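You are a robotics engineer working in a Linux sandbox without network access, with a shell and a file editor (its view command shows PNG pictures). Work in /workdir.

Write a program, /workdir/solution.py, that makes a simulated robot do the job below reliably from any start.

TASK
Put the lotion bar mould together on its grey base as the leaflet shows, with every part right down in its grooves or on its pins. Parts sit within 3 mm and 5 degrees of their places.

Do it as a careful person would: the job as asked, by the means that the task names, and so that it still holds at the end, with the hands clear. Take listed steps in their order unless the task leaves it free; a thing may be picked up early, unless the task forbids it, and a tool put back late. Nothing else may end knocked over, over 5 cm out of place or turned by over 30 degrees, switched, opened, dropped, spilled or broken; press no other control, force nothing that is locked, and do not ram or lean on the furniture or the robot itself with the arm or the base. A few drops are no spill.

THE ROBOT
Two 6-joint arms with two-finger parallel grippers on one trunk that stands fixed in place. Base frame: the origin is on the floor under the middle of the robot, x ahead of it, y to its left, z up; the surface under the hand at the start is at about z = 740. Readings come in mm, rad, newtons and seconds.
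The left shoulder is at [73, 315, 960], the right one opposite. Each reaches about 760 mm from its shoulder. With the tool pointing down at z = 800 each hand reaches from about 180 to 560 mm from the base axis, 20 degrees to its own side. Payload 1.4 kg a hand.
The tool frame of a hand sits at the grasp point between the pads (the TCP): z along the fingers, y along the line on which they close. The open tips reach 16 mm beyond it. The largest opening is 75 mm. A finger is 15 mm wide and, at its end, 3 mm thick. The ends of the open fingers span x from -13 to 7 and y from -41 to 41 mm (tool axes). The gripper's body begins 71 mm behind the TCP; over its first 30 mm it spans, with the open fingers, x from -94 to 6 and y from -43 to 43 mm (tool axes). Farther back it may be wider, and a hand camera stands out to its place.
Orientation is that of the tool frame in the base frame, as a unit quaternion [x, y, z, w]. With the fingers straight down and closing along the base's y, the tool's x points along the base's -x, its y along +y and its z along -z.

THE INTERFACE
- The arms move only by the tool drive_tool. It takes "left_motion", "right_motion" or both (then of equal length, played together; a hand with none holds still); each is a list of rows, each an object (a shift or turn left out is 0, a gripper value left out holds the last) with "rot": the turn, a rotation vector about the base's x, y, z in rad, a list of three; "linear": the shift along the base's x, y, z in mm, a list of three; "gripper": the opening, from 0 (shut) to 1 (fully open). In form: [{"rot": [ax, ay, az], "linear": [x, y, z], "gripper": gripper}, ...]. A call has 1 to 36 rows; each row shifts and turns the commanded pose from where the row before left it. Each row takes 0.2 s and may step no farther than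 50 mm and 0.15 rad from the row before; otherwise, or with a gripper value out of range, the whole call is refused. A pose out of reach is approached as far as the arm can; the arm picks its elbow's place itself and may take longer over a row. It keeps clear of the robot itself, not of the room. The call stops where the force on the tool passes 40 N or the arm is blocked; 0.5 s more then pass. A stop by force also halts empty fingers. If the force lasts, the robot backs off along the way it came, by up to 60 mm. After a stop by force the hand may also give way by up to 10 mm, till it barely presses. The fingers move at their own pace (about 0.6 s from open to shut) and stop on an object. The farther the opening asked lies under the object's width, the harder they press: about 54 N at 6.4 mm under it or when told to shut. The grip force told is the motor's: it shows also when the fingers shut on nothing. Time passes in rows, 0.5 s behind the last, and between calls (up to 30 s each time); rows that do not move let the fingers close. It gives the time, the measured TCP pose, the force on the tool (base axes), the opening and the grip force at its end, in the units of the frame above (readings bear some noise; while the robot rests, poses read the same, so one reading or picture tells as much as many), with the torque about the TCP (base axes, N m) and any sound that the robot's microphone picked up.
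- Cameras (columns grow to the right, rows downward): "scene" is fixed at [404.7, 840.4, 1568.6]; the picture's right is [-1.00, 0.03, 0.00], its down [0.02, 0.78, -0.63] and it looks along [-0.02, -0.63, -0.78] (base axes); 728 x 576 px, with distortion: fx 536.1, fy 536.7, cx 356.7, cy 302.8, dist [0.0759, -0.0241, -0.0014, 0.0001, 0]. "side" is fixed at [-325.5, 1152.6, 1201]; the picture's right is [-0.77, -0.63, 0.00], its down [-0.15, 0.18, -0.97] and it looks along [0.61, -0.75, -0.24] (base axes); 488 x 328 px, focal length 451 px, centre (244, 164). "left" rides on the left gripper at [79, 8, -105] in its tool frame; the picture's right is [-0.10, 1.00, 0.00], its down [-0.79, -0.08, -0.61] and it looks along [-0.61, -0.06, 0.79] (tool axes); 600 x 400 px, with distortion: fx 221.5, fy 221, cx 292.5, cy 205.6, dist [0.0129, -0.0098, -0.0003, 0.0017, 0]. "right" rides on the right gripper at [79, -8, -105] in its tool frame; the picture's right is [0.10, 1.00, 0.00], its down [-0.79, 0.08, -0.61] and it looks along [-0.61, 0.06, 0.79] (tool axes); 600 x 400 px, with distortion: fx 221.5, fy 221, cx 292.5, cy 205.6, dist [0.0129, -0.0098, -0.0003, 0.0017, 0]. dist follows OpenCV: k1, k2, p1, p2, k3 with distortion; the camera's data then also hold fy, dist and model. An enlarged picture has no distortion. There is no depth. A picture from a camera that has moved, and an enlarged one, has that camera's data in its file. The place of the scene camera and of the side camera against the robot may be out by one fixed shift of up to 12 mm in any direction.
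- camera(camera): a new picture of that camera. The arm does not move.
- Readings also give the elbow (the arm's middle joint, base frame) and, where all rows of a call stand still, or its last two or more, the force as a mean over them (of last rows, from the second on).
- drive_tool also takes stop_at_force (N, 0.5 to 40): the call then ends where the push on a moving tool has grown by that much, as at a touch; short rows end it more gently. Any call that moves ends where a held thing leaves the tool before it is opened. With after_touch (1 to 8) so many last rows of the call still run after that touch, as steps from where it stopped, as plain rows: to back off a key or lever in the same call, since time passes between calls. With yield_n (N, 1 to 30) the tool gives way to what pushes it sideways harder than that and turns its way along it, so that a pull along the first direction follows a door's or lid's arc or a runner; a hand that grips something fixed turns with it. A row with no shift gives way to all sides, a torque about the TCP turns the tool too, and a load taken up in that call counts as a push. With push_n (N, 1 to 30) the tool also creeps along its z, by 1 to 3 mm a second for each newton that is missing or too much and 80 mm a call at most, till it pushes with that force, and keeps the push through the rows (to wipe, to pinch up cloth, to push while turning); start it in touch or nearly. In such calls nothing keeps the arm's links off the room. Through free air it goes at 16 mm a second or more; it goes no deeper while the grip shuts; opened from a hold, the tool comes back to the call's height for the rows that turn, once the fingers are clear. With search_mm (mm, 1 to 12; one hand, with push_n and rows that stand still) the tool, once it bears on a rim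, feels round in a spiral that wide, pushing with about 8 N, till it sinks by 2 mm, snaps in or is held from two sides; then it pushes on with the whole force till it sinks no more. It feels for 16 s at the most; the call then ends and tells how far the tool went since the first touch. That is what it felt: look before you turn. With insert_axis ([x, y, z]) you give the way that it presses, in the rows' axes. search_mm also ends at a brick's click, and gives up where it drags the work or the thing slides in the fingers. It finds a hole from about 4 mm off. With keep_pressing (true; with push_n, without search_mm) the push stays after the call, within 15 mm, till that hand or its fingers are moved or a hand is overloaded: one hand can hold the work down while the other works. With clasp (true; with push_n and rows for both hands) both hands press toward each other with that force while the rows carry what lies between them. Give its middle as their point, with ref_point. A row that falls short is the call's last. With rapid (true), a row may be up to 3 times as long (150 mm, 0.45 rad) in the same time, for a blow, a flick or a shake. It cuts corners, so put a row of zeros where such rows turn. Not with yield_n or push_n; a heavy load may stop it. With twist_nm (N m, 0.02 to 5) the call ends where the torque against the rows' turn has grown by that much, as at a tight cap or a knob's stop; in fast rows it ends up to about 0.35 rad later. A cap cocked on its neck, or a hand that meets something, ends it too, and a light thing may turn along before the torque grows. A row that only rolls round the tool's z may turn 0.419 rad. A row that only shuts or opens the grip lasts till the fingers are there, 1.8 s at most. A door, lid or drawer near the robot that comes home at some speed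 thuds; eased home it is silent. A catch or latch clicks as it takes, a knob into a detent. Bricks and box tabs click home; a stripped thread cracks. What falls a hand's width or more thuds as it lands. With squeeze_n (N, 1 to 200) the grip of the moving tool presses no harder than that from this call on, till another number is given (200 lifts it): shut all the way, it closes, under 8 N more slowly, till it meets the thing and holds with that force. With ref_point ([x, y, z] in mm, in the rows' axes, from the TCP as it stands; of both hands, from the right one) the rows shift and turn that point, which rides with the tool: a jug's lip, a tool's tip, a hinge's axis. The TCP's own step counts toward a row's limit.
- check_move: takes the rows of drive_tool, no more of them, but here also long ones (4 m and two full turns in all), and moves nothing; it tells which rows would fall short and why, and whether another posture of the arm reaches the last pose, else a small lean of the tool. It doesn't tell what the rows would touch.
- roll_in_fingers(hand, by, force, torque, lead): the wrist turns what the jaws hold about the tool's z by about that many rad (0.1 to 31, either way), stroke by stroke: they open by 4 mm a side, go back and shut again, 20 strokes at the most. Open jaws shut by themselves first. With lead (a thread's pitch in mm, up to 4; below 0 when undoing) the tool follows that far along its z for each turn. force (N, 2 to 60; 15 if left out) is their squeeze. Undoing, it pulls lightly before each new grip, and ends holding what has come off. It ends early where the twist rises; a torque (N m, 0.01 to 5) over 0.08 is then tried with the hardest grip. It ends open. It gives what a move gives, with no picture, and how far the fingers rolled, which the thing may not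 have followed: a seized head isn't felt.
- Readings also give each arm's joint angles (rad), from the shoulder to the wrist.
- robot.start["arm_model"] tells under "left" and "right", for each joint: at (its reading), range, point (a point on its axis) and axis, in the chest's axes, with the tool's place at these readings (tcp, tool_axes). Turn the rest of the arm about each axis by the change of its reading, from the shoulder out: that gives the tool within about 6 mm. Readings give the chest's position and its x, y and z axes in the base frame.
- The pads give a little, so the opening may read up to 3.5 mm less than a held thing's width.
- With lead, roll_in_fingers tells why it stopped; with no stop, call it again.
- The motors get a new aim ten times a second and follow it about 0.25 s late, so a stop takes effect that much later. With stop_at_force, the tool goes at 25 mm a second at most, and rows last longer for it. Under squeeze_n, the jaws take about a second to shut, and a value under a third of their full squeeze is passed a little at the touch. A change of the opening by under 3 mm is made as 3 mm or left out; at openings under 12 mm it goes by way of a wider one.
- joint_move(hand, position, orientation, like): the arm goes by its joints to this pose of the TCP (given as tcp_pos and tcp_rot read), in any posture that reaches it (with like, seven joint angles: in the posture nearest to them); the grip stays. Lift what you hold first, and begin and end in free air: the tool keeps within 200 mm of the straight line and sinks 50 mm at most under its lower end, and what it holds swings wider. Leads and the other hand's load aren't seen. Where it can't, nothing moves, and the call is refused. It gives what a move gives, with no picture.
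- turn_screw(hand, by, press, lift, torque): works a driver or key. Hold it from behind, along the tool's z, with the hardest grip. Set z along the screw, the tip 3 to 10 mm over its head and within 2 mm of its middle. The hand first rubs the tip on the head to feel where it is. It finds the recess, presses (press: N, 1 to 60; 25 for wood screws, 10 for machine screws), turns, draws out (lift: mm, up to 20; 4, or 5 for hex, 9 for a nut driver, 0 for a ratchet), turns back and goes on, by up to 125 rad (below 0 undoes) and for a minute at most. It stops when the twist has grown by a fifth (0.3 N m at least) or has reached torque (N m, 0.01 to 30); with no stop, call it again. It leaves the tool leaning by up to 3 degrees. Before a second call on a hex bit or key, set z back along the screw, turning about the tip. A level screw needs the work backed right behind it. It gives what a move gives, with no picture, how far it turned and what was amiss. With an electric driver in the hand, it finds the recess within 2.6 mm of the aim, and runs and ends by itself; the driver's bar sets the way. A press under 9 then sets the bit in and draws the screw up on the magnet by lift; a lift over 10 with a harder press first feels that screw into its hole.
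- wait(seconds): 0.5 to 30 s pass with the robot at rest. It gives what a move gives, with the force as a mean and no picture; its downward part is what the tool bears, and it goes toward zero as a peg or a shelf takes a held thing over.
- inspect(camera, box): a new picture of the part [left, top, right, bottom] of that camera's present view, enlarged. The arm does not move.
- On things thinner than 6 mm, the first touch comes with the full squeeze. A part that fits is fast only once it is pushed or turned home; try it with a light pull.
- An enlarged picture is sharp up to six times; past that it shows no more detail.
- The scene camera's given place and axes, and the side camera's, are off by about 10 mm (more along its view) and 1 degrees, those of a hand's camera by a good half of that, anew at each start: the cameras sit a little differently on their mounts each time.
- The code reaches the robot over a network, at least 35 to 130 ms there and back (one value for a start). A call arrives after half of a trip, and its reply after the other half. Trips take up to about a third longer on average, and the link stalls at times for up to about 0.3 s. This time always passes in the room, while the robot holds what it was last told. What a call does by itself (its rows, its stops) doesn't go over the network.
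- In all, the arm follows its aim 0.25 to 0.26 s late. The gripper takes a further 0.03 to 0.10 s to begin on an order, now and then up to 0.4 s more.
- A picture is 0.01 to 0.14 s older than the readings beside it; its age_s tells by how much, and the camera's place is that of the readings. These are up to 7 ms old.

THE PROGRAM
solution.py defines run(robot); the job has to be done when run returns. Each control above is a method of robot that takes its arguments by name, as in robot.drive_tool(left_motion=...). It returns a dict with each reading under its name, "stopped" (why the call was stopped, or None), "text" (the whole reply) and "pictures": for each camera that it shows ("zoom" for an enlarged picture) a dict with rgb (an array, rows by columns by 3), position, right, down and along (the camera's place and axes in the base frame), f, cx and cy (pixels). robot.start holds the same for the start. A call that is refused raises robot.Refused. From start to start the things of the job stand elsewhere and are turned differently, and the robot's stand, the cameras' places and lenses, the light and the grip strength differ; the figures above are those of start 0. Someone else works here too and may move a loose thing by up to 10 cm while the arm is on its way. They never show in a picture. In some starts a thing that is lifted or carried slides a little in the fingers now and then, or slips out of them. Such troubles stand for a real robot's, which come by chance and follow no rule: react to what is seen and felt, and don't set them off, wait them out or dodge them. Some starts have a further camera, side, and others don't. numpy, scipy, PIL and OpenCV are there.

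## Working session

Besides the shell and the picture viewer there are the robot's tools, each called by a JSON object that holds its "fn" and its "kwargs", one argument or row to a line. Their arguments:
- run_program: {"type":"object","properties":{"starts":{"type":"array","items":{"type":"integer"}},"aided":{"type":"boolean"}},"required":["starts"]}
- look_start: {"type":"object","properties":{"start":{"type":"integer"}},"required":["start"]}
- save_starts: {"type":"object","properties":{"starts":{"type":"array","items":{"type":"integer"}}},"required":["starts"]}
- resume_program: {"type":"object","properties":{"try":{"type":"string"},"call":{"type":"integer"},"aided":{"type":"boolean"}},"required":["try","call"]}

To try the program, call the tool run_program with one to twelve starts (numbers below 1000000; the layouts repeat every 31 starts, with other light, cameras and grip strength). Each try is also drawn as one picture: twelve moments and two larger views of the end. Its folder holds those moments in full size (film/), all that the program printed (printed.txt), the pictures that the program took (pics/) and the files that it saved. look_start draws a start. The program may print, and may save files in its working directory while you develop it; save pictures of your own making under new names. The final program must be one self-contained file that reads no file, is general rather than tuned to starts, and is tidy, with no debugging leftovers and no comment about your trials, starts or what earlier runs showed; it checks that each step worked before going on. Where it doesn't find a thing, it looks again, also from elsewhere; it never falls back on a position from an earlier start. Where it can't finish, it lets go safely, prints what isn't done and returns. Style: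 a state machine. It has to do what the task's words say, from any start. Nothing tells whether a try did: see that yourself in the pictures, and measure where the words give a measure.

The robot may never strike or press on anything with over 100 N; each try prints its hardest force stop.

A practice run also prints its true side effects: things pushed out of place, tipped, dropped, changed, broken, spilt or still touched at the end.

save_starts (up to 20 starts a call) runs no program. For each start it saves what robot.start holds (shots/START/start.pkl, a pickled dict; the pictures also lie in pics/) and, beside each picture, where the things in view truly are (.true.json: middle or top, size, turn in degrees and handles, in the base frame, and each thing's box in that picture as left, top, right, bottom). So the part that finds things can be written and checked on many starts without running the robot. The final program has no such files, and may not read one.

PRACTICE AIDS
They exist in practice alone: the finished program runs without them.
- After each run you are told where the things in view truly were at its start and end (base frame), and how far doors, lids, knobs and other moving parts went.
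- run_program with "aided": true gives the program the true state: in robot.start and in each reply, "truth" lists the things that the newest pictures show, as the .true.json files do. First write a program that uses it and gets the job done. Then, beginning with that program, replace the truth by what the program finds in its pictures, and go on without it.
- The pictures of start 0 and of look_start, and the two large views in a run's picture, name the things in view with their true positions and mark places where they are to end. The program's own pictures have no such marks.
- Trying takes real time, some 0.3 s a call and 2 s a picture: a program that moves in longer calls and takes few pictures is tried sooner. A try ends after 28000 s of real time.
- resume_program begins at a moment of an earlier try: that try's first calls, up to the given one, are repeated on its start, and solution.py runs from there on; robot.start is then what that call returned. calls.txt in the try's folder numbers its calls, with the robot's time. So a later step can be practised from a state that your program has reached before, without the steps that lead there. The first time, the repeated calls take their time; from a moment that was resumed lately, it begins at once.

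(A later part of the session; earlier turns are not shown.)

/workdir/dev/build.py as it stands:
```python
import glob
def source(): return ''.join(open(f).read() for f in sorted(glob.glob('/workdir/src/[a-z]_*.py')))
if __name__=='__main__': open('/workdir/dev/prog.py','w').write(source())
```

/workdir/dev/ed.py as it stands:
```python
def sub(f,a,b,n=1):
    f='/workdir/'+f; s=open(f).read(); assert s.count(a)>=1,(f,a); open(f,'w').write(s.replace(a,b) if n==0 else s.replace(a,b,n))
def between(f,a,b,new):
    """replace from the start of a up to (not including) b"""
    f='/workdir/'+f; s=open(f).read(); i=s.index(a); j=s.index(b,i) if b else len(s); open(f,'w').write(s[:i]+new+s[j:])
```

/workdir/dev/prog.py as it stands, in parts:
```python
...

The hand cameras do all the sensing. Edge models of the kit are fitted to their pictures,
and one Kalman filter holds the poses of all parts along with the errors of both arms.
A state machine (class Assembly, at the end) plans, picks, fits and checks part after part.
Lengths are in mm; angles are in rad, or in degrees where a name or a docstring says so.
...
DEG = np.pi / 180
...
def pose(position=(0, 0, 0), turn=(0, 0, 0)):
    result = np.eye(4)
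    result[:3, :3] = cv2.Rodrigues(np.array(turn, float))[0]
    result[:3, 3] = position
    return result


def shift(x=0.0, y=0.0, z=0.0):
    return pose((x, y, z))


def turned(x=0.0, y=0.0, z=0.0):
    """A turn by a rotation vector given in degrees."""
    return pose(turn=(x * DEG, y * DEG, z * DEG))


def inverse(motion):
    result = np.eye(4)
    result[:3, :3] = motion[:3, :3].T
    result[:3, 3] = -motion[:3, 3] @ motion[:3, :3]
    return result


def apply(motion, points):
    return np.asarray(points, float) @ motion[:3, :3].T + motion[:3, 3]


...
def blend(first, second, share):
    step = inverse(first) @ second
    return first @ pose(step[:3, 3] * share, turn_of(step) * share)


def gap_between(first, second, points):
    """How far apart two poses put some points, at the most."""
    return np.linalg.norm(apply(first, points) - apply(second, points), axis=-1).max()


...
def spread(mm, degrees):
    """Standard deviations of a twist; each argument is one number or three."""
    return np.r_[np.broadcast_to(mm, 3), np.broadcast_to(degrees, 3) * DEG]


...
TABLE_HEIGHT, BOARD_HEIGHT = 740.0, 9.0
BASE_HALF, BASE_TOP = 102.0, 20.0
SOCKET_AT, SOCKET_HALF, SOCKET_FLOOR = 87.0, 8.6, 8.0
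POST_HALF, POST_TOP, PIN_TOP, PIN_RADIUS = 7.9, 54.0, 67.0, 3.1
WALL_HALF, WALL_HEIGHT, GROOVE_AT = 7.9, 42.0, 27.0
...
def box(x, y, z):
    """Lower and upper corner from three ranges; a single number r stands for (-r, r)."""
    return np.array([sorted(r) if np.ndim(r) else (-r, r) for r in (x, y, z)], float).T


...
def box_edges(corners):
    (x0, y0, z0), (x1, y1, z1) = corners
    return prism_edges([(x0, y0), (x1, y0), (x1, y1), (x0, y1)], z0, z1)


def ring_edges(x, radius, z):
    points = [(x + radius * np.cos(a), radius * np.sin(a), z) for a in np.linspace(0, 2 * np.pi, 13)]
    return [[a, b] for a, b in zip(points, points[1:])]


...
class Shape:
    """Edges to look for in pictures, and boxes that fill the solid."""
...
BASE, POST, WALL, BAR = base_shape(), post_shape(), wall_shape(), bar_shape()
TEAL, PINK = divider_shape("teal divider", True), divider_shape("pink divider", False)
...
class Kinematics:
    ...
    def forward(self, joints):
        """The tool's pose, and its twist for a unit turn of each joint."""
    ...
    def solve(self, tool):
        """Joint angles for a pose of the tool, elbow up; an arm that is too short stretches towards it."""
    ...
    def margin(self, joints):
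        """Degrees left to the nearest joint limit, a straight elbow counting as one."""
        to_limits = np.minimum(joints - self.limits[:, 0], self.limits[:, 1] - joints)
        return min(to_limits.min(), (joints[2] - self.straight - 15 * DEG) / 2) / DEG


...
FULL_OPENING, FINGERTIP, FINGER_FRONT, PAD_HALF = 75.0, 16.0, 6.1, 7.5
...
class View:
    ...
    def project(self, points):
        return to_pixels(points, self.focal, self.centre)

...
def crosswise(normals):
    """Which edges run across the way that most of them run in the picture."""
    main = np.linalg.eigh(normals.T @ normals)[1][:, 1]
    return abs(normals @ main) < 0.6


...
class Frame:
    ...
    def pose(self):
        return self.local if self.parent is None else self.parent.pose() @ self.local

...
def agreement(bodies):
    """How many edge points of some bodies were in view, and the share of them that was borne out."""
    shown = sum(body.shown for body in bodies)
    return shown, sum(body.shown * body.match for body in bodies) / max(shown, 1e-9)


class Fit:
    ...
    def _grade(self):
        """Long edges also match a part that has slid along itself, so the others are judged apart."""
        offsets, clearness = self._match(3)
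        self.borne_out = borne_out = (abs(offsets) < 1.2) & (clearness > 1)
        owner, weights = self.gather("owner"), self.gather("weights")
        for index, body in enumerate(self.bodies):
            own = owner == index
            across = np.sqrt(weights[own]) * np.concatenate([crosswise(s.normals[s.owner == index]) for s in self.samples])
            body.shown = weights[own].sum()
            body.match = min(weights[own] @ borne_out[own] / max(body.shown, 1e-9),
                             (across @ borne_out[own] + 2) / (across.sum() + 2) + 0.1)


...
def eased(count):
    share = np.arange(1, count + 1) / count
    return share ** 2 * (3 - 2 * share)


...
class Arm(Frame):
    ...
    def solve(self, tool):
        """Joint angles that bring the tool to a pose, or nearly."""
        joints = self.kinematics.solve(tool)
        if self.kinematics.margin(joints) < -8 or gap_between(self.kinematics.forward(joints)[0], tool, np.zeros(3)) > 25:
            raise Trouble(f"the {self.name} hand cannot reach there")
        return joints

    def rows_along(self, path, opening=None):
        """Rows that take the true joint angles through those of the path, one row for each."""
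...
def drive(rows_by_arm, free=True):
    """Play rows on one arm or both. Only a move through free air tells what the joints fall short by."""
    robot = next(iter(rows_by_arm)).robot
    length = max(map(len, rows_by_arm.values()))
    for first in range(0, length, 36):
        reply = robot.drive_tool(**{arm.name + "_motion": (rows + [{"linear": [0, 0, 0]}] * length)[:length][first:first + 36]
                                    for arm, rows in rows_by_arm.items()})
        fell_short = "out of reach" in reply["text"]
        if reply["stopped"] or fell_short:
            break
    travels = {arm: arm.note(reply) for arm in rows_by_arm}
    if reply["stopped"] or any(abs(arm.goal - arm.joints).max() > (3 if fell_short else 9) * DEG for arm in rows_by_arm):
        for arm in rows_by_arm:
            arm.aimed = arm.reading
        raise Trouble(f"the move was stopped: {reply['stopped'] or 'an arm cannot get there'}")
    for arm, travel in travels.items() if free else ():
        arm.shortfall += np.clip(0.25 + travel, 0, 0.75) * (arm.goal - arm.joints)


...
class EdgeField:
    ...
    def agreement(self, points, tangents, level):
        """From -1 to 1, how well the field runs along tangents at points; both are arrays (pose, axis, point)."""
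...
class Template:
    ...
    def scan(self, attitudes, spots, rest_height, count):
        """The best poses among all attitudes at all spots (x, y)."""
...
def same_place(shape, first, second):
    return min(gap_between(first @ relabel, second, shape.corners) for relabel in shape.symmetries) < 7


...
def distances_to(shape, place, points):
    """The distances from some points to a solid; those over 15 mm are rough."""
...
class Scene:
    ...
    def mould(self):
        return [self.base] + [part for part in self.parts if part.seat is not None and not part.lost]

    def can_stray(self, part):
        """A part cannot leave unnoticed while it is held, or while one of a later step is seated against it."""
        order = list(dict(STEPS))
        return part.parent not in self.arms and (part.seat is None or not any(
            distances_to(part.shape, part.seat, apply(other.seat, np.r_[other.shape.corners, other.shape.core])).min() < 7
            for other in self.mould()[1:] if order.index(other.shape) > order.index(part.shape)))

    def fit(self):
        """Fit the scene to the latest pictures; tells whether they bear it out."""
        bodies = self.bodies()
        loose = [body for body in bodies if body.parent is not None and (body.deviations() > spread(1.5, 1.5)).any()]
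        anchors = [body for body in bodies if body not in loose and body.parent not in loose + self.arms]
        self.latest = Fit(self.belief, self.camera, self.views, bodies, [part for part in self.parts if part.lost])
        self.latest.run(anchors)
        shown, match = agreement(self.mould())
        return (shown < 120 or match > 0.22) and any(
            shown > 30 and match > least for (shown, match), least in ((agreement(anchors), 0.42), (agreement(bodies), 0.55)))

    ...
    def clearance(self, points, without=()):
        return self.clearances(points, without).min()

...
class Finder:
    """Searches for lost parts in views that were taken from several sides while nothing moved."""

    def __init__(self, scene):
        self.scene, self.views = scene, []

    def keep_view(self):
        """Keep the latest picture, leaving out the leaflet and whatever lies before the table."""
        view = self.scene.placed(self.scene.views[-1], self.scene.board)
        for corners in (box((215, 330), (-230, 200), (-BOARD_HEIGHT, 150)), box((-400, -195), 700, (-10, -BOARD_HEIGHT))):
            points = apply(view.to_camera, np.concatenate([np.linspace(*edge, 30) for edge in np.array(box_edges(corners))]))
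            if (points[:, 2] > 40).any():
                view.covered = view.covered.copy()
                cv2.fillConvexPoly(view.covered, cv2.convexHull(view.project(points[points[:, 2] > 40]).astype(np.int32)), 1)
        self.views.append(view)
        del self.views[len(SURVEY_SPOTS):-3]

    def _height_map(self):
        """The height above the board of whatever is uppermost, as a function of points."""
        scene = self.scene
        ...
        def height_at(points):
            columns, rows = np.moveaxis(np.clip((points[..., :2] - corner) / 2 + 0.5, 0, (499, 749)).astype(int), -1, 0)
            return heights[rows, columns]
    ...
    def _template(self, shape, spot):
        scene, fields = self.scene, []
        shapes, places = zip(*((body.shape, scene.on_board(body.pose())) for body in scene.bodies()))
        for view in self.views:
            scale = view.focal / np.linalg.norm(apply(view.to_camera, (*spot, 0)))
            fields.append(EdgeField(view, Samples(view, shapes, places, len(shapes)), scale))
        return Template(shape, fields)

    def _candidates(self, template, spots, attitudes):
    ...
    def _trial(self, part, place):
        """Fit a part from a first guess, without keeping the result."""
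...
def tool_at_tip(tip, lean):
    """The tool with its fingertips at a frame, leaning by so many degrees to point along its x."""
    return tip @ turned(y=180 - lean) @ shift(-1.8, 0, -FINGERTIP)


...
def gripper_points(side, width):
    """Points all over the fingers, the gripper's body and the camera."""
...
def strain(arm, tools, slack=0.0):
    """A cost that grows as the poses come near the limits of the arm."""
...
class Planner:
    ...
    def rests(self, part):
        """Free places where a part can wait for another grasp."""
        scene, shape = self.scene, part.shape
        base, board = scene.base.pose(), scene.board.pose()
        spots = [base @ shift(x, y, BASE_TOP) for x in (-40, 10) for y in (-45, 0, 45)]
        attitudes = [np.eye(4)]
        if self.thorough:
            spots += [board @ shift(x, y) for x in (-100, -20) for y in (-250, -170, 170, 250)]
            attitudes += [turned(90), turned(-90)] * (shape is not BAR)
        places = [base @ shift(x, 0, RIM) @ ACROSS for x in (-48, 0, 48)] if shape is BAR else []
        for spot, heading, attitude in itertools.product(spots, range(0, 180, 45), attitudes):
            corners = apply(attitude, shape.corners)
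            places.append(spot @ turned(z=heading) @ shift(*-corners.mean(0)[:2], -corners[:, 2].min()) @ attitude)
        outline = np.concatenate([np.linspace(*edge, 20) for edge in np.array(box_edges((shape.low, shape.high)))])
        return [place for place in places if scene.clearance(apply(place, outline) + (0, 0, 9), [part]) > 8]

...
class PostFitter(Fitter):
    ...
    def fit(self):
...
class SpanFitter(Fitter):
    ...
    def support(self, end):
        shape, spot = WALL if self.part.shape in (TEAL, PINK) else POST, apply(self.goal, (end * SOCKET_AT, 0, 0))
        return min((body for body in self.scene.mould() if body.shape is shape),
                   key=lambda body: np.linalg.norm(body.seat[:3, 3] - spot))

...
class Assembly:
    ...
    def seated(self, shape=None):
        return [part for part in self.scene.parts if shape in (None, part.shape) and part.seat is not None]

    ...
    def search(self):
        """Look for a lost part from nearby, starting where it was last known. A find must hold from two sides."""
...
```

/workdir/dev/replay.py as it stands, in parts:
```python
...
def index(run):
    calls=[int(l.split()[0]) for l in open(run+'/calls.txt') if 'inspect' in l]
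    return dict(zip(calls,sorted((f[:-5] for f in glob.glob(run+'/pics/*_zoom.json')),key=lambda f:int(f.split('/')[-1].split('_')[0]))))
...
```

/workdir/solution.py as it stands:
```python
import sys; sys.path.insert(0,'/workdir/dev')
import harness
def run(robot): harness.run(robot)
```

```bash
cd /workdir; cat src/i_machine.py
```

```text
# ------------------------------------------------------------------ the job

class Assembly:
    """The state machine. Each state is a method that returns the name of the next one."""

    SETBACKS_PER_PART = 14
    WAY_OUT = {"give_up": "let_go", "let_go": "finish", "finish": "report"}

    def __init__(self, robot):
        belief = Belief()
        self.robot = robot
        self.arms = [Arm(belief, robot, name) for name in ("left", "right")]
        self.scene = Scene(belief, self.arms, Camera(belief, robot, "scene"))
        self.mover = Mover(self.scene)
        self.finder, self.errand, self.move = None, None, None
        self.setbacks = self.most_seated = self.pushes = self.vain_searches = 0
        self.kit_found = self.hands_know_kit = False
        self.state, self.failed_state = "calibrate", None

    def step(self):
        try:
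            self.state = getattr(self, self.state)()
        except (Trouble, self.robot.Refused, np.linalg.LinAlgError) as trouble:
            print(f"Trouble in state {self.state}: {trouble}")
            self.setbacks, self.failed_state = self.setbacks + 1, self.state
            if self.state in self.WAY_OUT:
                self.state = self.WAY_OUT[self.state]
            else:
                self.state = "give_up" if self.state == "recover" and self.exhausted() else "recover"

    def exhausted(self):
        return self.setbacks > self.SETBACKS_PER_PART

    # -------------------------------------------------------------- how the job stands

    def seated(self, shape=None):
        return [part for part in self.scene.parts if shape in (None, part.shape) and part.seat is not None]

    def lost(self):
        return [part for part in self.scene.parts if part.lost]

    def holder(self):
        return next((arm for arm in self.arms if arm.held), None)

    def open_seats(self):
        """The shape and the free seats of the first step that is not complete."""
        for shape, seats in STEPS:
            free = [seat for seat in seats
                    if not any(np.allclose(seat[:3, 3], part.seat[:3, 3], atol=1) for part in self.seated(shape))]
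            if free:
                return shape, free
        return None, []

    def take_stock(self):
        """Count those parts as seated, and only those, that are seen right down in a seat."""
        base = self.scene.base
        for part in self.scene.parts:
            if part.lost or part.parent in self.arms:
                part.seat = None
            elif part.seat is None:
                for seat, relabel in itertools.product(dict(STEPS)[part.shape], part.shape.symmetries):
                    place, corners = inverse(base.pose() @ seat) @ part.pose() @ relabel, part.shape.corners
                    if (abs(apply(place, corners) - corners) < (5, 5, 2.8)).all():
                        part.rebase(base, relabel)
                        part.seat = seat
        if len(self.seated()) > self.most_seated:
            self.most_seated, self.setbacks = len(self.seated()), 0
        if self.errand and self.errand.part.seat is not None:
            self.errand = None

    def workplace(self):
        """Where on the board both hands reach all of the base."""
        return shift(-np.clip(self.scene.board.pose()[0, 3] - 390, 0, 125))

    def wind_up(self):
        """The state that comes after the last part."""
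        return "push_back" if self.scene.base.local[0, 3] < -20 and self.pushes < 3 else "finish"

    # -------------------------------------------------------------- finding things

    def calibrate(self):
        for arm in self.arms:
            self.scene.calibrate(arm)
        return "find_kit"

    def find_kit(self):
        """Look for the base with the fixed camera, and failing that with the hands' cameras."""
        scene = self.scene
        self.mover.park()
        for camera in [scene.overseer] + [arm.camera for arm in self.arms if not arm.held]:
            if camera.parent:
                self.mover.face({camera.parent: (0, 0)}, 15 * (self.setbacks % 3))
            scene.photograph(camera)
            for moved in [scene.base, scene.board] if self.kit_found else [scene.board]:
                before = scene.belief.save()
                moved.loosen((100, 100, 0), (0, 0, 20))
                if scene.locate_base(140 if self.kit_found else 280, 32):
                    self.kit_found = True
                    return "survey"
                scene.belief.restore(before)
        raise Trouble("the kit is not in sight")

    def survey(self):
        """Check on all parts with the fixed camera. Its pictures also serve in the search for missing ones."""
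        scene = self.scene
        self.mover.park()
        self.finder, unchecked = Finder(scene), set(scene.doubted)
        for spot in SURVEY_SPOTS:
            scene.look(scene.overseer, scene.area(spot, 170, 130))
            self.finder.keep_view()
            for part in scene.bodies()[2:]:
                if part.in_view() and abs(scene.on_board(part.pose())[1, 3] - spot[1]) < 130:
                    least = 0.75 if part.shape is WALL and part.seat is None else 0.25
                    part.lost = part.match < least and scene.can_stray(part)
                    unchecked.discard(part)
        for part in unchecked:
            part.lost |= scene.can_stray(part)
        scene.doubted.clear()
        for part in self.lost() if not self.hands_know_kit else []:
            upright = [attitude for attitude in attitudes_of(part.shape) if stands(part.shape, attitude)]
            guess = self.finder.best_guess(part, part.local[:2, 3], 330, upright)
            if guess.match > 0.55:
                self.finder.adopt(part, guess)
        return "choose" if self.hands_know_kit else "meet"

    def meet(self):
        """Show the base to both hand cameras, which tells the errors of the arms."""
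        scene = self.scene
        self.mover.face({arm: (0, 80 * arm.side) for arm in self.arms}, 15 * (self.setbacks % 3))
        for arm in self.arms:
            scene.photograph(arm.camera)
            if not scene.locate_base(80, 8):
                raise Trouble(f"the {arm.name} hand's camera does not see the base")
        self.hands_know_kit = True
        return "choose"

    def search(self):
        """Look for a lost part from nearby, starting where it was last known. A find must hold from two sides."""
        part = self.lost()[-1 - self.vain_searches % len(self.lost())]
        last = self.scene.on_board(part.pose())
        spots = sorted(grid((-90, 90), range(-480, 521, 200)), key=lambda spot: np.linalg.norm(spot - last[:2, 3]))
        for spot in [last[:2, 3]] + spots:
            aim = spot
            for count, aside in enumerate((-40, 40, 0)):
                if self.mover.peer(aim, aside):
                    self.finder.keep_view()
                guess = self.finder.best_guess(part, spot, 170, attitudes_of(part.shape))
                if count and guess.parallax > 25 and guess.match > (0.45 if same_place(part.shape, guess.place, last) else 0.6):
                    self.finder.adopt(part, guess)
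                    return "choose"
                if guess.match > 0.5:
                    aim = apply(guess.place, part.shape.middle)[:2]
                elif count:
                    break
        self.setbacks, self.vain_searches = self.setbacks + 4, self.vain_searches + 1
        raise Trouble(f"a {part.shape.name} is missing")

    # -------------------------------------------------------------- part after part

    def choose(self):
        """Decide what comes next. Of a step's seats the hardest is served first, while there is a choice of parts."""
        self.take_stock()
        shape, seats = self.open_seats()
        if self.exhausted():
            return "give_up"
        if self.holder():
            return "route"
        if self.scene.doubted:
            return "survey"
        if self.lost():
            return "search"
        if shape is None:
            return self.wind_up()
        if not self.seated() and self.scene.base.local[0, 3] > self.workplace()[0, 3] + 20:
            return "draw"
        parts = [part for part in self.scene.parts if part.shape is shape and part.seat is None]
        choices = [(parts, seats, max)]
        if self.errand and self.errand.part in parts:
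            upright = stands(shape, self.errand.part.pose())
            choices.insert(0, ([self.errand.part], [self.errand.seat] if upright else seats, min))
        for (parts, seats, prefer), thorough in itertools.product(choices, (False, True)):
            picks = [Planner(self.scene, seat, thorough).pick(parts) for seat in seats]
            picks = [pick for pick in picks if pick.cost < np.inf]
            if picks:
                self.errand = prefer(picks, key=lambda pick: pick.cost)
                return "pick"
        raise Trouble(f"no hand can bring a {shape.name} to its place")

    def draw(self):
        before = self.scene.base.local[0, 3]
        draw_base(self.mover, self.workplace())
        if self.scene.base.local[0, 3] > before - 10:
            raise Trouble("the base does not come along")
        return "choose"

    def pick(self):
        self.setbacks += 1
        take(self.mover, self.errand)
        return "route"

    def route(self):
        """Decide where the held part goes, from how it has come to lie in the fingers."""
        arm = self.holder()
        hold = arm, arm.held, inverse(arm.held.local), arm.grasp.width
        self.move = Move(np.inf)
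        for thorough in (False, True):
            planner = Planner(self.scene, self.errand.seat, thorough)
            if self.move.cost == np.inf and not arm.held.refuted():
                self.move = planner.onward(*hold)
        if self.move.cost == np.inf:
            self.move = planner.anywhere(*hold)
        if self.move.cost == np.inf:
            raise Trouble(f"there is no place for the {arm.held.shape.name}")
        return self.move.state

    def fit(self):
        arm = self.holder()
        arm.held.rebase(arm, self.move.relabel)
        fitter = PostFitter if arm.held.shape is POST else SpanFitter
        fitter(self.mover, arm, self.move.goal).fit()
        return "release"

    def set_down(self):
        set_down(self.mover, self.holder(), self.move.goal)
        return "release"

    def hand_over(self):
        hand_over(self.mover, self.holder(), self.move.goal, self.move.grasp)
        return "route"

    def release(self):
        arm = self.holder()
        part, fitted = arm.held, self.move.state == "fit"
        height = (inverse(self.scene.base.pose() @ self.move.goal) @ part.pose())[2, 3]
        leave(self.mover, arm, np.clip(height, 0, 9) if fitted else 1.5)
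        self.take_stock()
        return "examine" if fitted and part.seat is None else "choose"

    def examine(self):
        """A part that was fitted but does not seem right down is looked at from two other sides."""
        part = self.errand.part
        for aside in (-40, 40):
            part.loosen((0.5, 0.5, 1.5), (0.5, 0.8, 0.5))
            self.mover.peer(self.scene.on_board(part.pose())[:2, 3], aside)
        part.lost = part.refuted()
        return "choose"

    def push_back(self):
        self.pushes += 1
        return_base(self.mover)
        return "survey"

    # -------------------------------------------------------------- troubles, and the end

    def recover(self):
        """Feel whether a part is still held, free both hands, and look the whole kit over again."""
        scene = self.scene
        if self.failed_state == "pick":
            scene.failed_at.append(self.errand.part.pose() @ self.errand.approach)
        elif self.failed_state == "set_down":
            scene.failed_at.append(scene.base.pose() @ self.move.goal @ inverse(self.holder().held.local))
        for arm in self.arms:
            if arm.held:
                arm.grip(0)
                if not arm.feels(arm.grasp.width):
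                    arm.held.rebase(scene.board)
                    arm.held.lost, arm.held = True, None
            elif arm.opening == 0 and arm.width > 1.5:
                arm.grip(min(arm.width + 10, FULL_OPENING))
            if tip_of(arm.pose())[2] < self.mover.floor() - 30:
                arm.glide(drawn_back(arm.pose(), 25), free=False)
        scene.jostle()
        if self.exhausted():
            return "give_up"
        return "find_kit" if self.failed_state in ("calibrate", "find_kit", "survey", "meet") else "survey"

    def give_up(self):
        """Bring whatever is still held to a rest."""
        arm = self.holder()
        if arm:
            move = Planner(self.scene, None, True).anywhere(arm, arm.held, inverse(arm.held.local), arm.grasp.width)
            if move.cost < np.inf:
                set_down(self.mover, arm, move.goal)
        return "let_go"

    def let_go(self):
        arm = self.holder()
        if arm:
            arm.held = None
            arm.grip(arm.grasp.width + 10)
            arm.glide(drawn_back(arm.pose(), arm.grasp.depth + 12))
        return self.wind_up()

    def finish(self):
        self.mover.park()
        return "report"

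    def report(self):
        for shape, seats in STEPS:
            if len(self.seated(shape)) < len(seats):
                print(f"Not done: {len(seats) - len(self.seated(shape))} of {len(seats)} {shape.name}s are not in place.")
        if len(self.seated()) == len(self.scene.parts):
            print("The mould is put together.")
        return None


def run(robot):
    assembly = Assembly(robot)
    while assembly.state:
        assembly.step()
```

```bash
cd /workdir; python3 - <<'E'
import sys; sys.path.insert(0,'dev')
from ed import *
sub('src/a_geometry.py','''The hand cameras do all the sensing. Edge models of the kit are fitted to their pictures,
and one Kalman filter holds the poses of all parts along with the errors of both arms.
''','''The fixed camera finds the kit and checks on it; the hands' cameras guide every grasp and fit.
Edge models of the kit are fitted to the pictures, and one Kalman filter holds the poses
of all parts along with the errors of the cameras and of both arms.
''')
E
python3 dev/build.py
python3 - <<'E'
import ast,re,collections
s=open('/workdir/dev/prog.py').read()
t=ast.parse(s)
defs=set()
for n in ast.walk(t):
    if isinstance(n,(ast.FunctionDef,ast.ClassDef)): defs.add(n.name)
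    if isinstance(n,ast.Name) and isinstance(n.ctx,ast.Store): defs.add(n.id)
    if isinstance(n,ast.Attribute) and isinstance(n.ctx,ast.Store): defs.add(n.attr)
    if isinstance(n,ast.arg): defs.add(n.arg)
    if isinstance(n,ast.alias): defs.add(n.asname or n.name)
loads=collections.Counter()
for n in ast.walk(t):
    if isinstance(n,ast.Name) and isinstance(n.ctx,ast.Load): loads[n.id]+=1
    if isinstance(n,ast.Attribute) and isinstance(n.ctx,ast.Load): loads[n.attr]+=1
    if isinstance(n,ast.Constant) and isinstance(n.value,str): loads[n.value]+=1
print('unused:',sorted(d for d in defs if not loads[d]))
# per function unused locals/args
for f in ast.walk(t):
    if isinstance(f,ast.FunctionDef):
        st={n.id for n in ast.walk(f) if isinstance(n,ast.Name) and isinstance(n.ctx,ast.Store)}|{a.arg for a in f.args.args}
        ld={n.id for n in ast.walk(f) if isinstance(n,ast.Name) and isinstance(n.ctx,ast.Load)}
        u=st-ld-{'_','self'}
        if u: print(f.name,u)
L=s.split('\n')
print(collections.Counter(min(len(l)//5*5,135) for l in L if len(l)>115))
for i,l in enumerate(L):
    if len(l)>120: print(i+1,len(l),l.strip()[:60])
print([l for l in L if re.search(r'print\(|open\(|import ',l)])
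E
```

```text
unused: ['_']
Counter({115: 22, 120: 20, 125: 11, 130: 1})
744 123 across = np.sqrt(weights[own]) * np.concatenate([crosswise(s
837 123 return [(a, b, 45) for a, b in zip(points, points[1:])] + [(
856 122 if self.kinematics.margin(joints) < -8 or gap_between(self.k
934 126 reply = robot.drive_tool(**{arm.name + "_motion": (rows + [{
940 121 if reply["stopped"] or any(abs(arm.goal - arm.joints).max() 
1002 126 seen, spots = seen[near if len(seen) > 1 else [0]].astype(np
1030 121 covariance = np.diag(spread((3, 3, 5), 0.3 * 1000 / np.linal
1059 125 return [shape.upside_down] * (shape in (TEAL, PINK)) + [shif
1097 122 LEAFLET = Shape("leaflet", [], [box((200 + 0.25 * z, 450), (
1135 122 distances_to(part.shape, part.seat, apply(other.seat, np.r_[
1147 126 shown > 30 and match > least for (shown, match), least in ((
1181 121 """Fit anew from a start, with more freedom for the parts th
1244 122 places = template.scan([turned(z=a) for a in range(-turn, tu
1264 126 return apply(self.board.pose() @ shift(*spot), list(itertool
1282 122 for corners in (box((215, 330), (-230, 200), (-BOARD_HEIGHT,
1283 125 points = apply(view.to_camera, np.concatenate([np.linspace(*
1286 125 cv2.fillConvexPoly(view.covered, cv2.convexHull(view.project
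1320 131 return np.median([height_at(spots + middle[:2]) for middle i
1366 127 guesses += [self._trial(part, place) for place in self._cand
1425 122 middle, spots = ((0, 0, POST_TOP / 2), (0, -10, 10, -18, 18)
1512 122 cost += self.FAILURE_COST * sum(gap_between(tool, failed, 50
1558 126 """The least room between the arms, with the taker at its to
1736 123 if strain(arm, [tool]) < 20 and self.scene.clearance(apply(t
1741 121 """Turn the cameras of some hands on spots of the board, fro
1969 126 return apply(inverse(self.goal) @ support.local @ inverse(su
2043 121 drive({arm: arm.rows_along([arm.solve(blend(arm.pose(), plac
2091 121 contacts = {arm: shift(-BASE_HALF - 3, arm.side * 85, 14) @ 
2244 128 if count and guess.parallax > 25 and guess.match > (0.45 if 
2397 122 print(f"Not done: {len(seats) - len(self.seated(shape))} of 
['import contextlib', 'import copy', 'import functools', 'import itertools', 'from collections import namedtuple', 'import cv2', 'import numpy as np', 'from scipy.spatial import cKDTree', 'from scipy.spatial.transform import Rotation', '            print(f"Trouble in state {self.state}: {trouble}")', '                print(f"Not done: {len(seats) - len(self.seated(shape))} of {len(seats)} {shape.name}s are not in place.")', '            print("The mould is put together.")']
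```

```bash
cd /workdir; cp dev/prog.py /tmp/prog_before.py; rm -rf /tmp/src_bak8; cp -r src /tmp/src_bak8; python3 - <<'E'
import sys; sys.path.insert(0,'dev')
from ed import *
sub('src/d_filter.py','''            across = np.sqrt(weights[own]) * np.concatenate([crosswise(s.normals[s.owner == index]) for s in self.samples])''',
'''            across = np.sqrt(weights[own]) * np.concatenate([crosswise(s.normals[s.owner == index])
                                                             for s in self.samples])''')
E
grep -n '.\{121,\}' src/*.py | cut -c1-200
```

```text
src/e_arm.py:90:        return [(a, b, 45) for a, b in zip(points, points[1:])] + [(points[-1], apply(tool, self.camera.mount[:3, 3]), 25)]
src/e_arm.py:109:        if self.kinematics.margin(joints) < -8 or gap_between(self.kinematics.forward(joints)[0], tool, np.zeros(3)) > 25:
src/e_arm.py:187:        reply = robot.drive_tool(**{arm.name + "_motion": (rows + [{"linear": [0, 0, 0]}] * length)[:length][first:first + 36]
src/e_arm.py:193:    if reply["stopped"] or any(abs(arm.goal - arm.joints).max() > (3 if fell_short else 9) * DEG for arm in rows_by_arm):
src/f_scene.py:57:                seen, spots = seen[near if len(seen) > 1 else [0]].astype(np.float32), spots[near, :, None].astype(np.float32)
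src/f_scene.py:85:        covariance = np.diag(spread((3, 3, 5), 0.3 * 1000 / np.linalg.norm(self.shape.high - self.shape.low) + 1.5) ** 2)
src/f_scene.py:114:    return [shape.upside_down] * (shape in (TEAL, PINK)) + [shift(2 * GROOVE_AT), shift(-2 * GROOVE_AT)] * (shape is not BAR)
src/f_scene.py:152:    LEAFLET = Shape("leaflet", [], [box((200 + 0.25 * z, 450), (-230, 200), (z - 20, z + 30)) for z in range(0, 300, 50)])
src/f_scene.py:190:            distances_to(part.shape, part.seat, apply(other.seat, np.r_[other.shape.corners, other.shape.core])).min() < 7
src/f_scene.py:202:            shown > 30 and match > least for (shown, match), least in ((agreement(anchors), 0.42), (agreement(bodies), 0.55)))
src/f_scene.py:236:        """Fit anew from a start, with more freedom for the parts that match badly; keep that if it is clearly better."""
src/f_scene.py:299:        places = template.scan([turned(z=a) for a in range(-turn, turn + 1, 4)], spots, lambda _: np.zeros(len(spots)), 4)
src/f_scene.py:319:        return apply(self.board.pose() @ shift(*spot), list(itertools.product((-half_x, half_x), (-half_y, half_y), (0, 50))))
src/f_scene.py:337:        for corners in (box((215, 330), (-230, 200), (-BOARD_HEIGHT, 150)), box((-400, -195), 700, (-10, -BOARD_HEIGHT))):
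src/f_scene.py:338:            points = apply(view.to_camera, np.concatenate([np.linspace(*edge, 30) for edge in np.array(box_edges(corners))]))
src/f_scene.py:341:                cv2.fillConvexPoly(view.covered, cv2.convexHull(view.project(points[points[:, 2] > 40]).astype(np.int32)), 1)
src/f_scene.py:375:            return np.median([height_at(spots + middle[:2]) for middle in middles], 0) - apply(attitude, shape.corners)[:, 2].min()
src/f_scene.py:421:        guesses += [self._trial(part, place) for place in self._candidates(self._template(part.shape, spot), spots, attitudes)]
src/g_plan.py:52:    middle, spots = ((0, 0, POST_TOP / 2), (0, -10, 10, -18, 18)) if shape is POST else (shape.middle, range(-72, 73, 12))
src/g_plan.py:139:        cost += self.FAILURE_COST * sum(gap_between(tool, failed, 50 * np.eye(3)) < 12 for failed in self.scene.failed_at)
src/g_plan.py:185:        """The least room between the arms, with the taker at its tools and the giver on its way from an offer to its side."""
src/h_skills.py:68:            if strain(arm, [tool]) < 20 and self.scene.clearance(apply(tool, gripper_points(arm.side, FULL_OPENING))) > 14:
src/h_skills.py:73:        """Turn the cameras of some hands on spots of the board, from so many degrees farther out than straight ahead."""
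src/h_skills.py:301:        return apply(inverse(self.goal) @ support.local @ inverse(support.seat) @ self.goal, (end * SOCKET_AT, 0, self.entry))
src/h_skills.py:375:        drive({arm: arm.rows_along([arm.solve(blend(arm.pose(), place @ contacts[arm], share)) for share in eased(rows)])
src/h_skills.py:423:    contacts = {arm: shift(-BASE_HALF - 3, arm.side * 85, 14) @ turned(y=-25) @ tool_at_tip(turned(z=-90 * arm.side), 18)
src/i_machine.py:150:                if count and guess.parallax > 25 and guess.match > (0.45 if same_place(part.shape, guess.place, last) else 0.6):
src/i_machine.py:303:                print(f"Not done: {len(seats) - len(self.seated(shape))} of {len(seats)} {shape.name}s are not in place.")
```

```bash
cd /workdir; python3 - <<'E'
import sys; sys.path.insert(0,'dev')
from ed import *
f='src/e_arm.py'
sub(f,'''        return [(a, b, 45) for a, b in zip(points, points[1:])] + [(points[-1], apply(tool, self.camera.mount[:3, 3]), 25)]''',
'''        camera = apply(tool, self.camera.mount[:3, 3])
        return [(a, b, 45) for a, b in zip(points, points[1:])] + [(points[-1], camera, 25)]''')
sub(f,'''        if self.kinematics.margin(joints) < -8 or gap_between(self.kinematics.forward(joints)[0], tool, np.zeros(3)) > 25:''',
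'''        miss = gap_between(self.kinematics.forward(joints)[0], tool, np.zeros(3))
        if self.kinematics.margin(joints) < -8 or miss > 25:''')
sub(f,'''    for first in range(0, length, 36):
        reply = robot.drive_tool(**{arm.name + "_motion": (rows + [{"linear": [0, 0, 0]}] * length)[:length][first:first + 36]
                                    for arm, rows in rows_by_arm.items()})
''','''    motions = {arm.name + "_motion": rows + [{"linear": [0, 0, 0]}] * (length - len(rows))
               for arm, rows in rows_by_arm.items()}
    for first in range(0, length, 36):
        reply = robot.drive_tool(**{name: rows[first:first + 36] for name, rows in motions.items()})
''')
sub(f,'''    if reply["stopped"] or any(abs(arm.goal - arm.joints).max() > (3 if fell_short else 9) * DEG for arm in rows_by_arm):''',
'''    miss = max(abs(arm.goal - arm.joints).max() for arm in rows_by_arm)
    if reply["stopped"] or miss > (3 if fell_short else 9) * DEG:''')
f='src/f_scene.py'
sub(f,'''                seen, spots = seen[near if len(seen) > 1 else [0]].astype(np.float32), spots[near, :, None].astype(np.float32)''',
'''                seen = seen[near if len(seen) > 1 else [0]].astype(np.float32)
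                spots = spots[near, :, None].astype(np.float32)''')
sub(f,'''        covariance = np.diag(spread((3, 3, 5), 0.3 * 1000 / np.linalg.norm(self.shape.high - self.shape.low) + 1.5) ** 2)''',
'''        covariance = np.diag(spread((3, 3, 5), 300 / np.linalg.norm(self.shape.high - self.shape.low) + 1.5) ** 2)''')
sub(f,'''    return [shape.upside_down] * (shape in (TEAL, PINK)) + [shift(2 * GROOVE_AT), shift(-2 * GROOVE_AT)] * (shape is not BAR)''',
'''    slides = [shift(2 * GROOVE_AT), shift(-2 * GROOVE_AT)] * (shape is not BAR)
    return [shape.upside_down] * (shape in (TEAL, PINK)) + slides''')
sub(f,'''    LEAFLET = Shape("leaflet", [], [box((200 + 0.25 * z, 450), (-230, 200), (z - 20, z + 30)) for z in range(0, 300, 50)])''',
'''    LEAFLET = Shape("leaflet", [], [box((200 + 0.25 * z, 450), (-230, 200), (z - 20, z + 30))
                                    for z in range(0, 300, 50)])''')
sub(f,'''        return part.parent not in self.arms and (part.seat is None or not any(
            distances_to(part.shape, part.seat, apply(other.seat, np.r_[other.shape.corners, other.shape.core])).min() < 7
            for other in self.mould()[1:] if order.index(other.shape) > order.index(part.shape)))''',
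'''        later = [apply(other.seat, np.r_[other.shape.corners, other.shape.core])
                 for other in self.mould()[1:] if order.index(other.shape) > order.index(part.shape)]
        return part.parent not in self.arms and (
            part.seat is None or not any(distances_to(part.shape, part.seat, points).min() < 7 for points in later))''')
sub(f,'''        return (shown < 120 or match > 0.22) and any(
            shown > 30 and match > least for (shown, match), least in ((agreement(anchors), 0.42), (agreement(bodies), 0.55)))''',
'''        tests = (*agreement(anchors), 0.42), (*agreement(bodies), 0.55)
        return (shown < 120 or match > 0.22) and any(count > 30 and share > least for count, share, least in tests)''')
sub(f,'''"""Fit anew from a start, with more freedom for the parts that match badly; keep that if it is clearly better."""''',
'''"""Fit anew from a start, with more freedom for parts that match badly; keep that if it is clearly better."""''')
sub(f,'''        places = template.scan([turned(z=a) for a in range(-turn, turn + 1, 4)], spots, lambda _: np.zeros(len(spots)), 4)
        for place in places:''','''        attitudes = [turned(z=heading) for heading in range(-turn, turn + 1, 4)]
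        for place in template.scan(attitudes, spots, lambda _: np.zeros(len(spots)), 4):''')
sub(f,'''        return apply(self.board.pose() @ shift(*spot), list(itertools.product((-half_x, half_x), (-half_y, half_y), (0, 50))))''',
'''        corners = list(itertools.product((-half_x, half_x), (-half_y, half_y), (0, 50)))
        return apply(self.board.pose() @ shift(*spot), corners)''')
sub(f,'''        for corners in (box((215, 330), (-230, 200), (-BOARD_HEIGHT, 150)), box((-400, -195), 700, (-10, -BOARD_HEIGHT))):
            points = apply(view.to_camera, np.concatenate([np.linspace(*edge, 30) for edge in np.array(box_edges(corners))]))
            if (points[:, 2] > 40).any():
                view.covered = view.covered.copy()
                cv2.fillConvexPoly(view.covered, cv2.convexHull(view.project(points[points[:, 2] > 40]).astype(np.int32)), 1)
''','''        view.covered = view.covered.copy()
        for corners in self.LEFT_OUT:
            points = apply(view.to_camera, edge_points(corners, 30))
            points = points[points[:, 2] > 40]
            if len(points):
                cv2.fillConvexPoly(view.covered, cv2.convexHull(view.project(points).astype(np.int32)), 1)
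''')
sub(f,'''    """Searches for lost parts in views that were taken from several sides while nothing moved."""
''','''    """Searches for lost parts in views that were taken from several sides while nothing moved."""

    LEFT_OUT = box((215, 330), (-230, 200), (-BOARD_HEIGHT, 150)), box((-400, -195), 700, (-10, -BOARD_HEIGHT))
''')
sub(f,'''            return np.median([height_at(spots + middle[:2]) for middle in middles], 0) - apply(attitude, shape.corners)[:, 2].min()''',
'''            ground = np.median([height_at(spots + middle[:2]) for middle in middles], 0)
            return ground - apply(attitude, shape.corners)[:, 2].min()''')
sub(f,'''        guesses += [self._trial(part, place) for place in self._candidates(self._template(part.shape, spot), spots, attitudes)]''',
'''        candidates = self._candidates(self._template(part.shape, spot), spots, attitudes)
        guesses += [self._trial(part, place) for place in candidates]''')
sub('src/a_geometry.py','''def ring_edges(''','''def edge_points(corners, count):
    """So many points on each edge of a box."""
    return np.concatenate([np.linspace(*edge, count) for edge in np.array(box_edges(corners))])


def ring_edges(''')
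f='src/g_plan.py'
sub(f,'''        outline = np.concatenate([np.linspace(*edge, 20) for edge in np.array(box_edges((shape.low, shape.high)))])''',
'''        outline = edge_points((shape.low, shape.high), 20)''')
sub(f,'''    middle, spots = ((0, 0, POST_TOP / 2), (0, -10, 10, -18, 18)) if shape is POST else (shape.middle, range(-72, 73, 12))''',
'''    middle = (0, 0, POST_TOP / 2) if shape is POST else shape.middle
    spots = (0, -10, 10, -18, 18) if shape is POST else range(-72, 73, 12)''')
sub(f,'''        cost += self.FAILURE_COST * sum(gap_between(tool, failed, 50 * np.eye(3)) < 12 for failed in self.scene.failed_at)''',
'''        failures = sum(gap_between(tool, failed, 50 * np.eye(3)) < 12 for failed in self.scene.failed_at)
        cost += self.FAILURE_COST * failures''')
sub(f,'''"""The least room between the arms, with the taker at its tools and the giver on its way from an offer to its side."""''',
'''"""The least room between the arms, with the taker at its tools and the giver drawing back from an offer."""''')
f='src/h_skills.py'
sub(f,'''            if strain(arm, [tool]) < 20 and self.scene.clearance(apply(tool, gripper_points(arm.side, FULL_OPENING))) > 14:''',
'''            gripper = apply(tool, gripper_points(arm.side, FULL_OPENING))
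            if strain(arm, [tool]) < 20 and self.scene.clearance(gripper) > 14:''')
sub(f,'''"""Turn the cameras of some hands on spots of the board, from so many degrees farther out than straight ahead."""''',
'''"""Turn some hands' cameras on spots of the board, from so many degrees farther out than straight ahead."""''')
sub(f,'''        return apply(inverse(self.goal) @ support.local @ inverse(support.seat) @ self.goal, (end * SOCKET_AT, 0, self.entry))''',
'''        lean = inverse(self.goal) @ support.local @ inverse(support.seat) @ self.goal
        return apply(lean, (end * SOCKET_AT, 0, self.entry))''')
sub(f,'''        drive({arm: arm.rows_along([arm.solve(blend(arm.pose(), place @ contacts[arm], share)) for share in eased(rows)])
               for arm in arms})''','''        ways = {arm: [blend(arm.pose(), place @ contacts[arm], share) for share in eased(rows)] for arm in arms}
        drive({arm: arm.rows_along([arm.solve(tool) for tool in way]) for arm, way in ways.items()})''')
sub(f,'''    contacts = {arm: shift(-BASE_HALF - 3, arm.side * 85, 14) @ turned(y=-25) @ tool_at_tip(turned(z=-90 * arm.side), 18)
                for arm in mover.arms}''','''    contacts = {arm: shift(-BASE_HALF - 3, arm.side * 85, 14) @ turned(y=-25)
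                @ tool_at_tip(turned(z=-90 * arm.side), 18) for arm in mover.arms}''')
f='src/i_machine.py'
sub(f,'''                if count and guess.parallax > 25 and guess.match > (0.45 if same_place(part.shape, guess.place, last) else 0.6):''',
'''                least = 0.45 if same_place(part.shape, guess.place, last) else 0.6
                if count and guess.parallax > 25 and guess.match > least:''')
sub(f,'''            if len(self.seated(shape)) < len(seats):
                print(f"Not done: {len(seats) - len(self.seated(shape))} of {len(seats)} {shape.name}s are not in place.")''',
'''            missing = len(seats) - len(self.seated(shape))
            if missing > 0:
                print(f"Not done: {missing} of {len(seats)} {shape.name}s are not in place.")''')
E
python3 dev/build.py; grep -c '.\{121,\}' dev/prog.py; python3 -c "import ast;ast.parse(open('dev/prog.py').read())"; cat dev/replay.py | head -60; diff /tmp/prog_before.py dev/prog.py | wc -l
```

```text
0
"""offline replay of the estimator over recorded pick..release sequences"""
from dbg import *
import prog, harness, glob, sys, re, json, os
from prog import *
@functools.cache
def index(run):
    calls=[int(l.split()[0]) for l in open(run+'/calls.txt') if 'inspect' in l]
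    return dict(zip(calls,sorted((f[:-5] for f in glob.glob(run+'/pics/*_zoom.json')),key=lambda f:int(f.split('/')[-1].split('_')[0]))))
def pic(run,n):
    f=index(run)[n]; p=json.load(open(f+'.json')); p['rgb']=np.array(Image.open(f+'.png').convert('RGB')); return p
def episodes(run,kinds):
    L=open(run+'/log.txt').read().split('\n'); out=[]; cur=None
    for l in L:
        m=re.match(r'\[(\d+)\] +(\w+) ?(\w*)',l)
        if not m: continue
        n=int(m.group(1))
        if m.group(2)=='STATE':
            st=m.group(3)
            if st=='pick': cur=dict(run=run,n=n,looks=[],name=l.split(' at ')[0].split(None,6)[-1],fit=None,line=l)
            elif cur and st=='fit': cur['fit']=n
            elif cur and st in('release','recover'):
                cur['end']=st
                if cur['fit'] and any(k in cur['name'] for k in kinds): out.append(cur)
                cur=None
            elif st in('set_down','hand_over'): cur=None
        elif cur and m.group(2)=='look': cur['looks'].append((n,float(re.search(r' w(-?[\d.]+)\s*$',l).group(1))))
    return out
def feed(arm,p,w):
    reading=camera_pose(p)@inverse(arm.camera.mount); j=np.zeros(7); j[Kinematics.JOINTS]=arm.kinematics.solve(reading); r=turn_of(reading); a=np.linalg.norm(r)
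    arm.note({arm.name+'_joint angles':j,arm.name+'_width':w,arm.name+'_tcp_pos':reading[:3,3],arm.name+'_tcp_rot':[*(r/a*np.sin(a/2)),np.cos(a/2)]})
def replay(e,most=99,each=None):
    run=e['run']; A=harness.load(f"{run}/ck/{e['n']:04d}_pick.pkl"); S=A.scene; P=A.errand; arm,part=P.arm,P.part; cam=arm.camera
    if PREP: PREP(A)
    cam.region_around=lambda p:0; part.loosen(.7,.7); k=0
    for n,w in e['looks']:
        ps=[pic(run,n-1),pic(run,n)]; it=iter(ps)
        def picture(region=None):
            p=next(it); arm.reading=camera_pose(p)@inverse(cam.mount); return View(p)
        cam.picture=picture
        if not arm.held and w<P.grasp.width+2:
            arm.grip=lambda o:feed(arm,ps[0],w); close_on(S,arm,part,P.grasp,P.approach)
        else: feed(arm,ps[0],w)
        if n>e['fit']:
            if not k:
                M=harness.load(f"{run}/ck/{e['fit']:04d}_fit.pkl").move; part.rebase(arm,M.relabel)
            k+=1
            if k>2: S.jostle()
        S.look(cam,0)
        place=inverse(S.base.pose()@M.goal)@part.pose() if k else None
        if each: each(n,S,part,place)
        if k>=most: break
    return place,part
PREP=None
if __name__=='__main__':
    exec(sys.argv[3] if len(sys.argv)>3 else '')
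    Z=[]
    for run in sorted(glob.glob('/workdir/runs/'+sys.argv[1])):
        es=episodes(run,sys.argv[2].split(',')); seen=0; out=[]
        for e in es:
            if abs(float(e['line'].split(' at (')[1].split()[1]))<110: continue
165
```

```bash
cd /workdir; cp dev/prog.py solution.py; cat dev/t_survey.py | head -30; cat summ.py | head -40
```

```text
"""offline survey on saved start pictures"""
from dbg import *
import prog, json, sys
from prog import *
class R:
    Refused=KeyError
    def __init__(s,n): s.start=pickle.load(open(f'/workdir/shots/{n}/start.pkl','rb')); s.u={c:und(p) for c,p in s.start['pictures'].items()}
    def inspect(s,camera,box):
        p=dict(s.u[camera]); h,w=p['rgb'].shape[:2]; k=w/(box[2]-box[0])
        M=np.array([[k,0,-k*box[0]+.5*k-.5],[0,k,-k*box[1]+.5*k-.5]]); p['rgb']=cv2.warpAffine(p['rgb'],M,(w,h),flags=cv2.INTER_CUBIC,borderMode=cv2.BORDER_REPLICATE)
        p['f']*=k; p['cx']=(p['cx']-box[0])*k; p['cy']=(p['cy']-box[1])*k; return {'pictures':{'zoom':p}}
Mover.park=lambda s:None
def _no(*a,**k): raise Trouble("would use hands")
Mover.face=_no
for n in ([int(a) for a in sys.argv[1:]] or range(31)):
    r=R(n); A=Assembly(r); S=A.scene; t=time.time(); seen={}
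    for c in ['scene','left','right','side']:
        for th in json.load(open(f'/workdir/shots/{n}/pics/000_{c}.true.json'))['things']: seen[(th['name'],tuple(th.get('centre',th.get('top',[]))))]=th
    td=[k[1] for k in seen if k[0]=='teal divider']; bx,by=td[0][0],max(t[1] for t in td)+147
    W=np.array([np.array(k[1])-(bx,by,749) for k in seen if k[0]=='mould wall'])
    try: A.step(); A.step(); A.step(); e=''
    except Trouble as x: e=x
    err=[np.linalg.norm(W-apply(p.local,WALL.middle),axis=1) for p in S.parts if p.shape is WALL and not p.lost]
    print(n,(S.board.pose()[:3,3]-(bx,by,749)).round(0),'walls',[(int(d.argmin()),round(d.min())) for d in err],'lost',[p.shape.name for p in A.lost()],e,'t%.0f'%(time.time()-t),flush=True)
import json,pickle,glob,os
for s in range(31):
    seen={}
    if not os.path.exists(f'shots/{s}'): continue
    for c in ['scene','left','right','side']:
        try: t=json.load(open(f'shots/{s}/pics/000_{c}.true.json'))
        except: continue
        for th in t['things']:
            seen[(th['name'],tuple(th.get('centre',th.get('top',[]))))]=th
    d=pickle.load(open(f'shots/{s}/start.pkl','rb'))
    td=[k[1] for k in seen if k[0]=='teal divider']
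    b=(td[0][0],max(t[1] for t in td)+147)
    w=[(int(k[1][0]-b[0]),int(k[1][1]-b[1]),int(k[1][2]),int(th['yaw']),th['tilt']) for k,th in seen.items() if k[0]=='mould wall' and not (k[1][0]==b[0] and th['yaw']==0)]
    oth=set((k[0],int(k[1][0]-b[0]),int(k[1][1]-b[1]),th['yaw']) for k,th in seen.items() if k[0] not in('mould wall','mould base','mould kit board'))
    if s==0: o0=oth
    print(s,'base',b,'side' in d['pictures'],d['pictures']['scene']['position'].astype(int),int(d['pictures']['scene']['f']),w,oth^o0)
```

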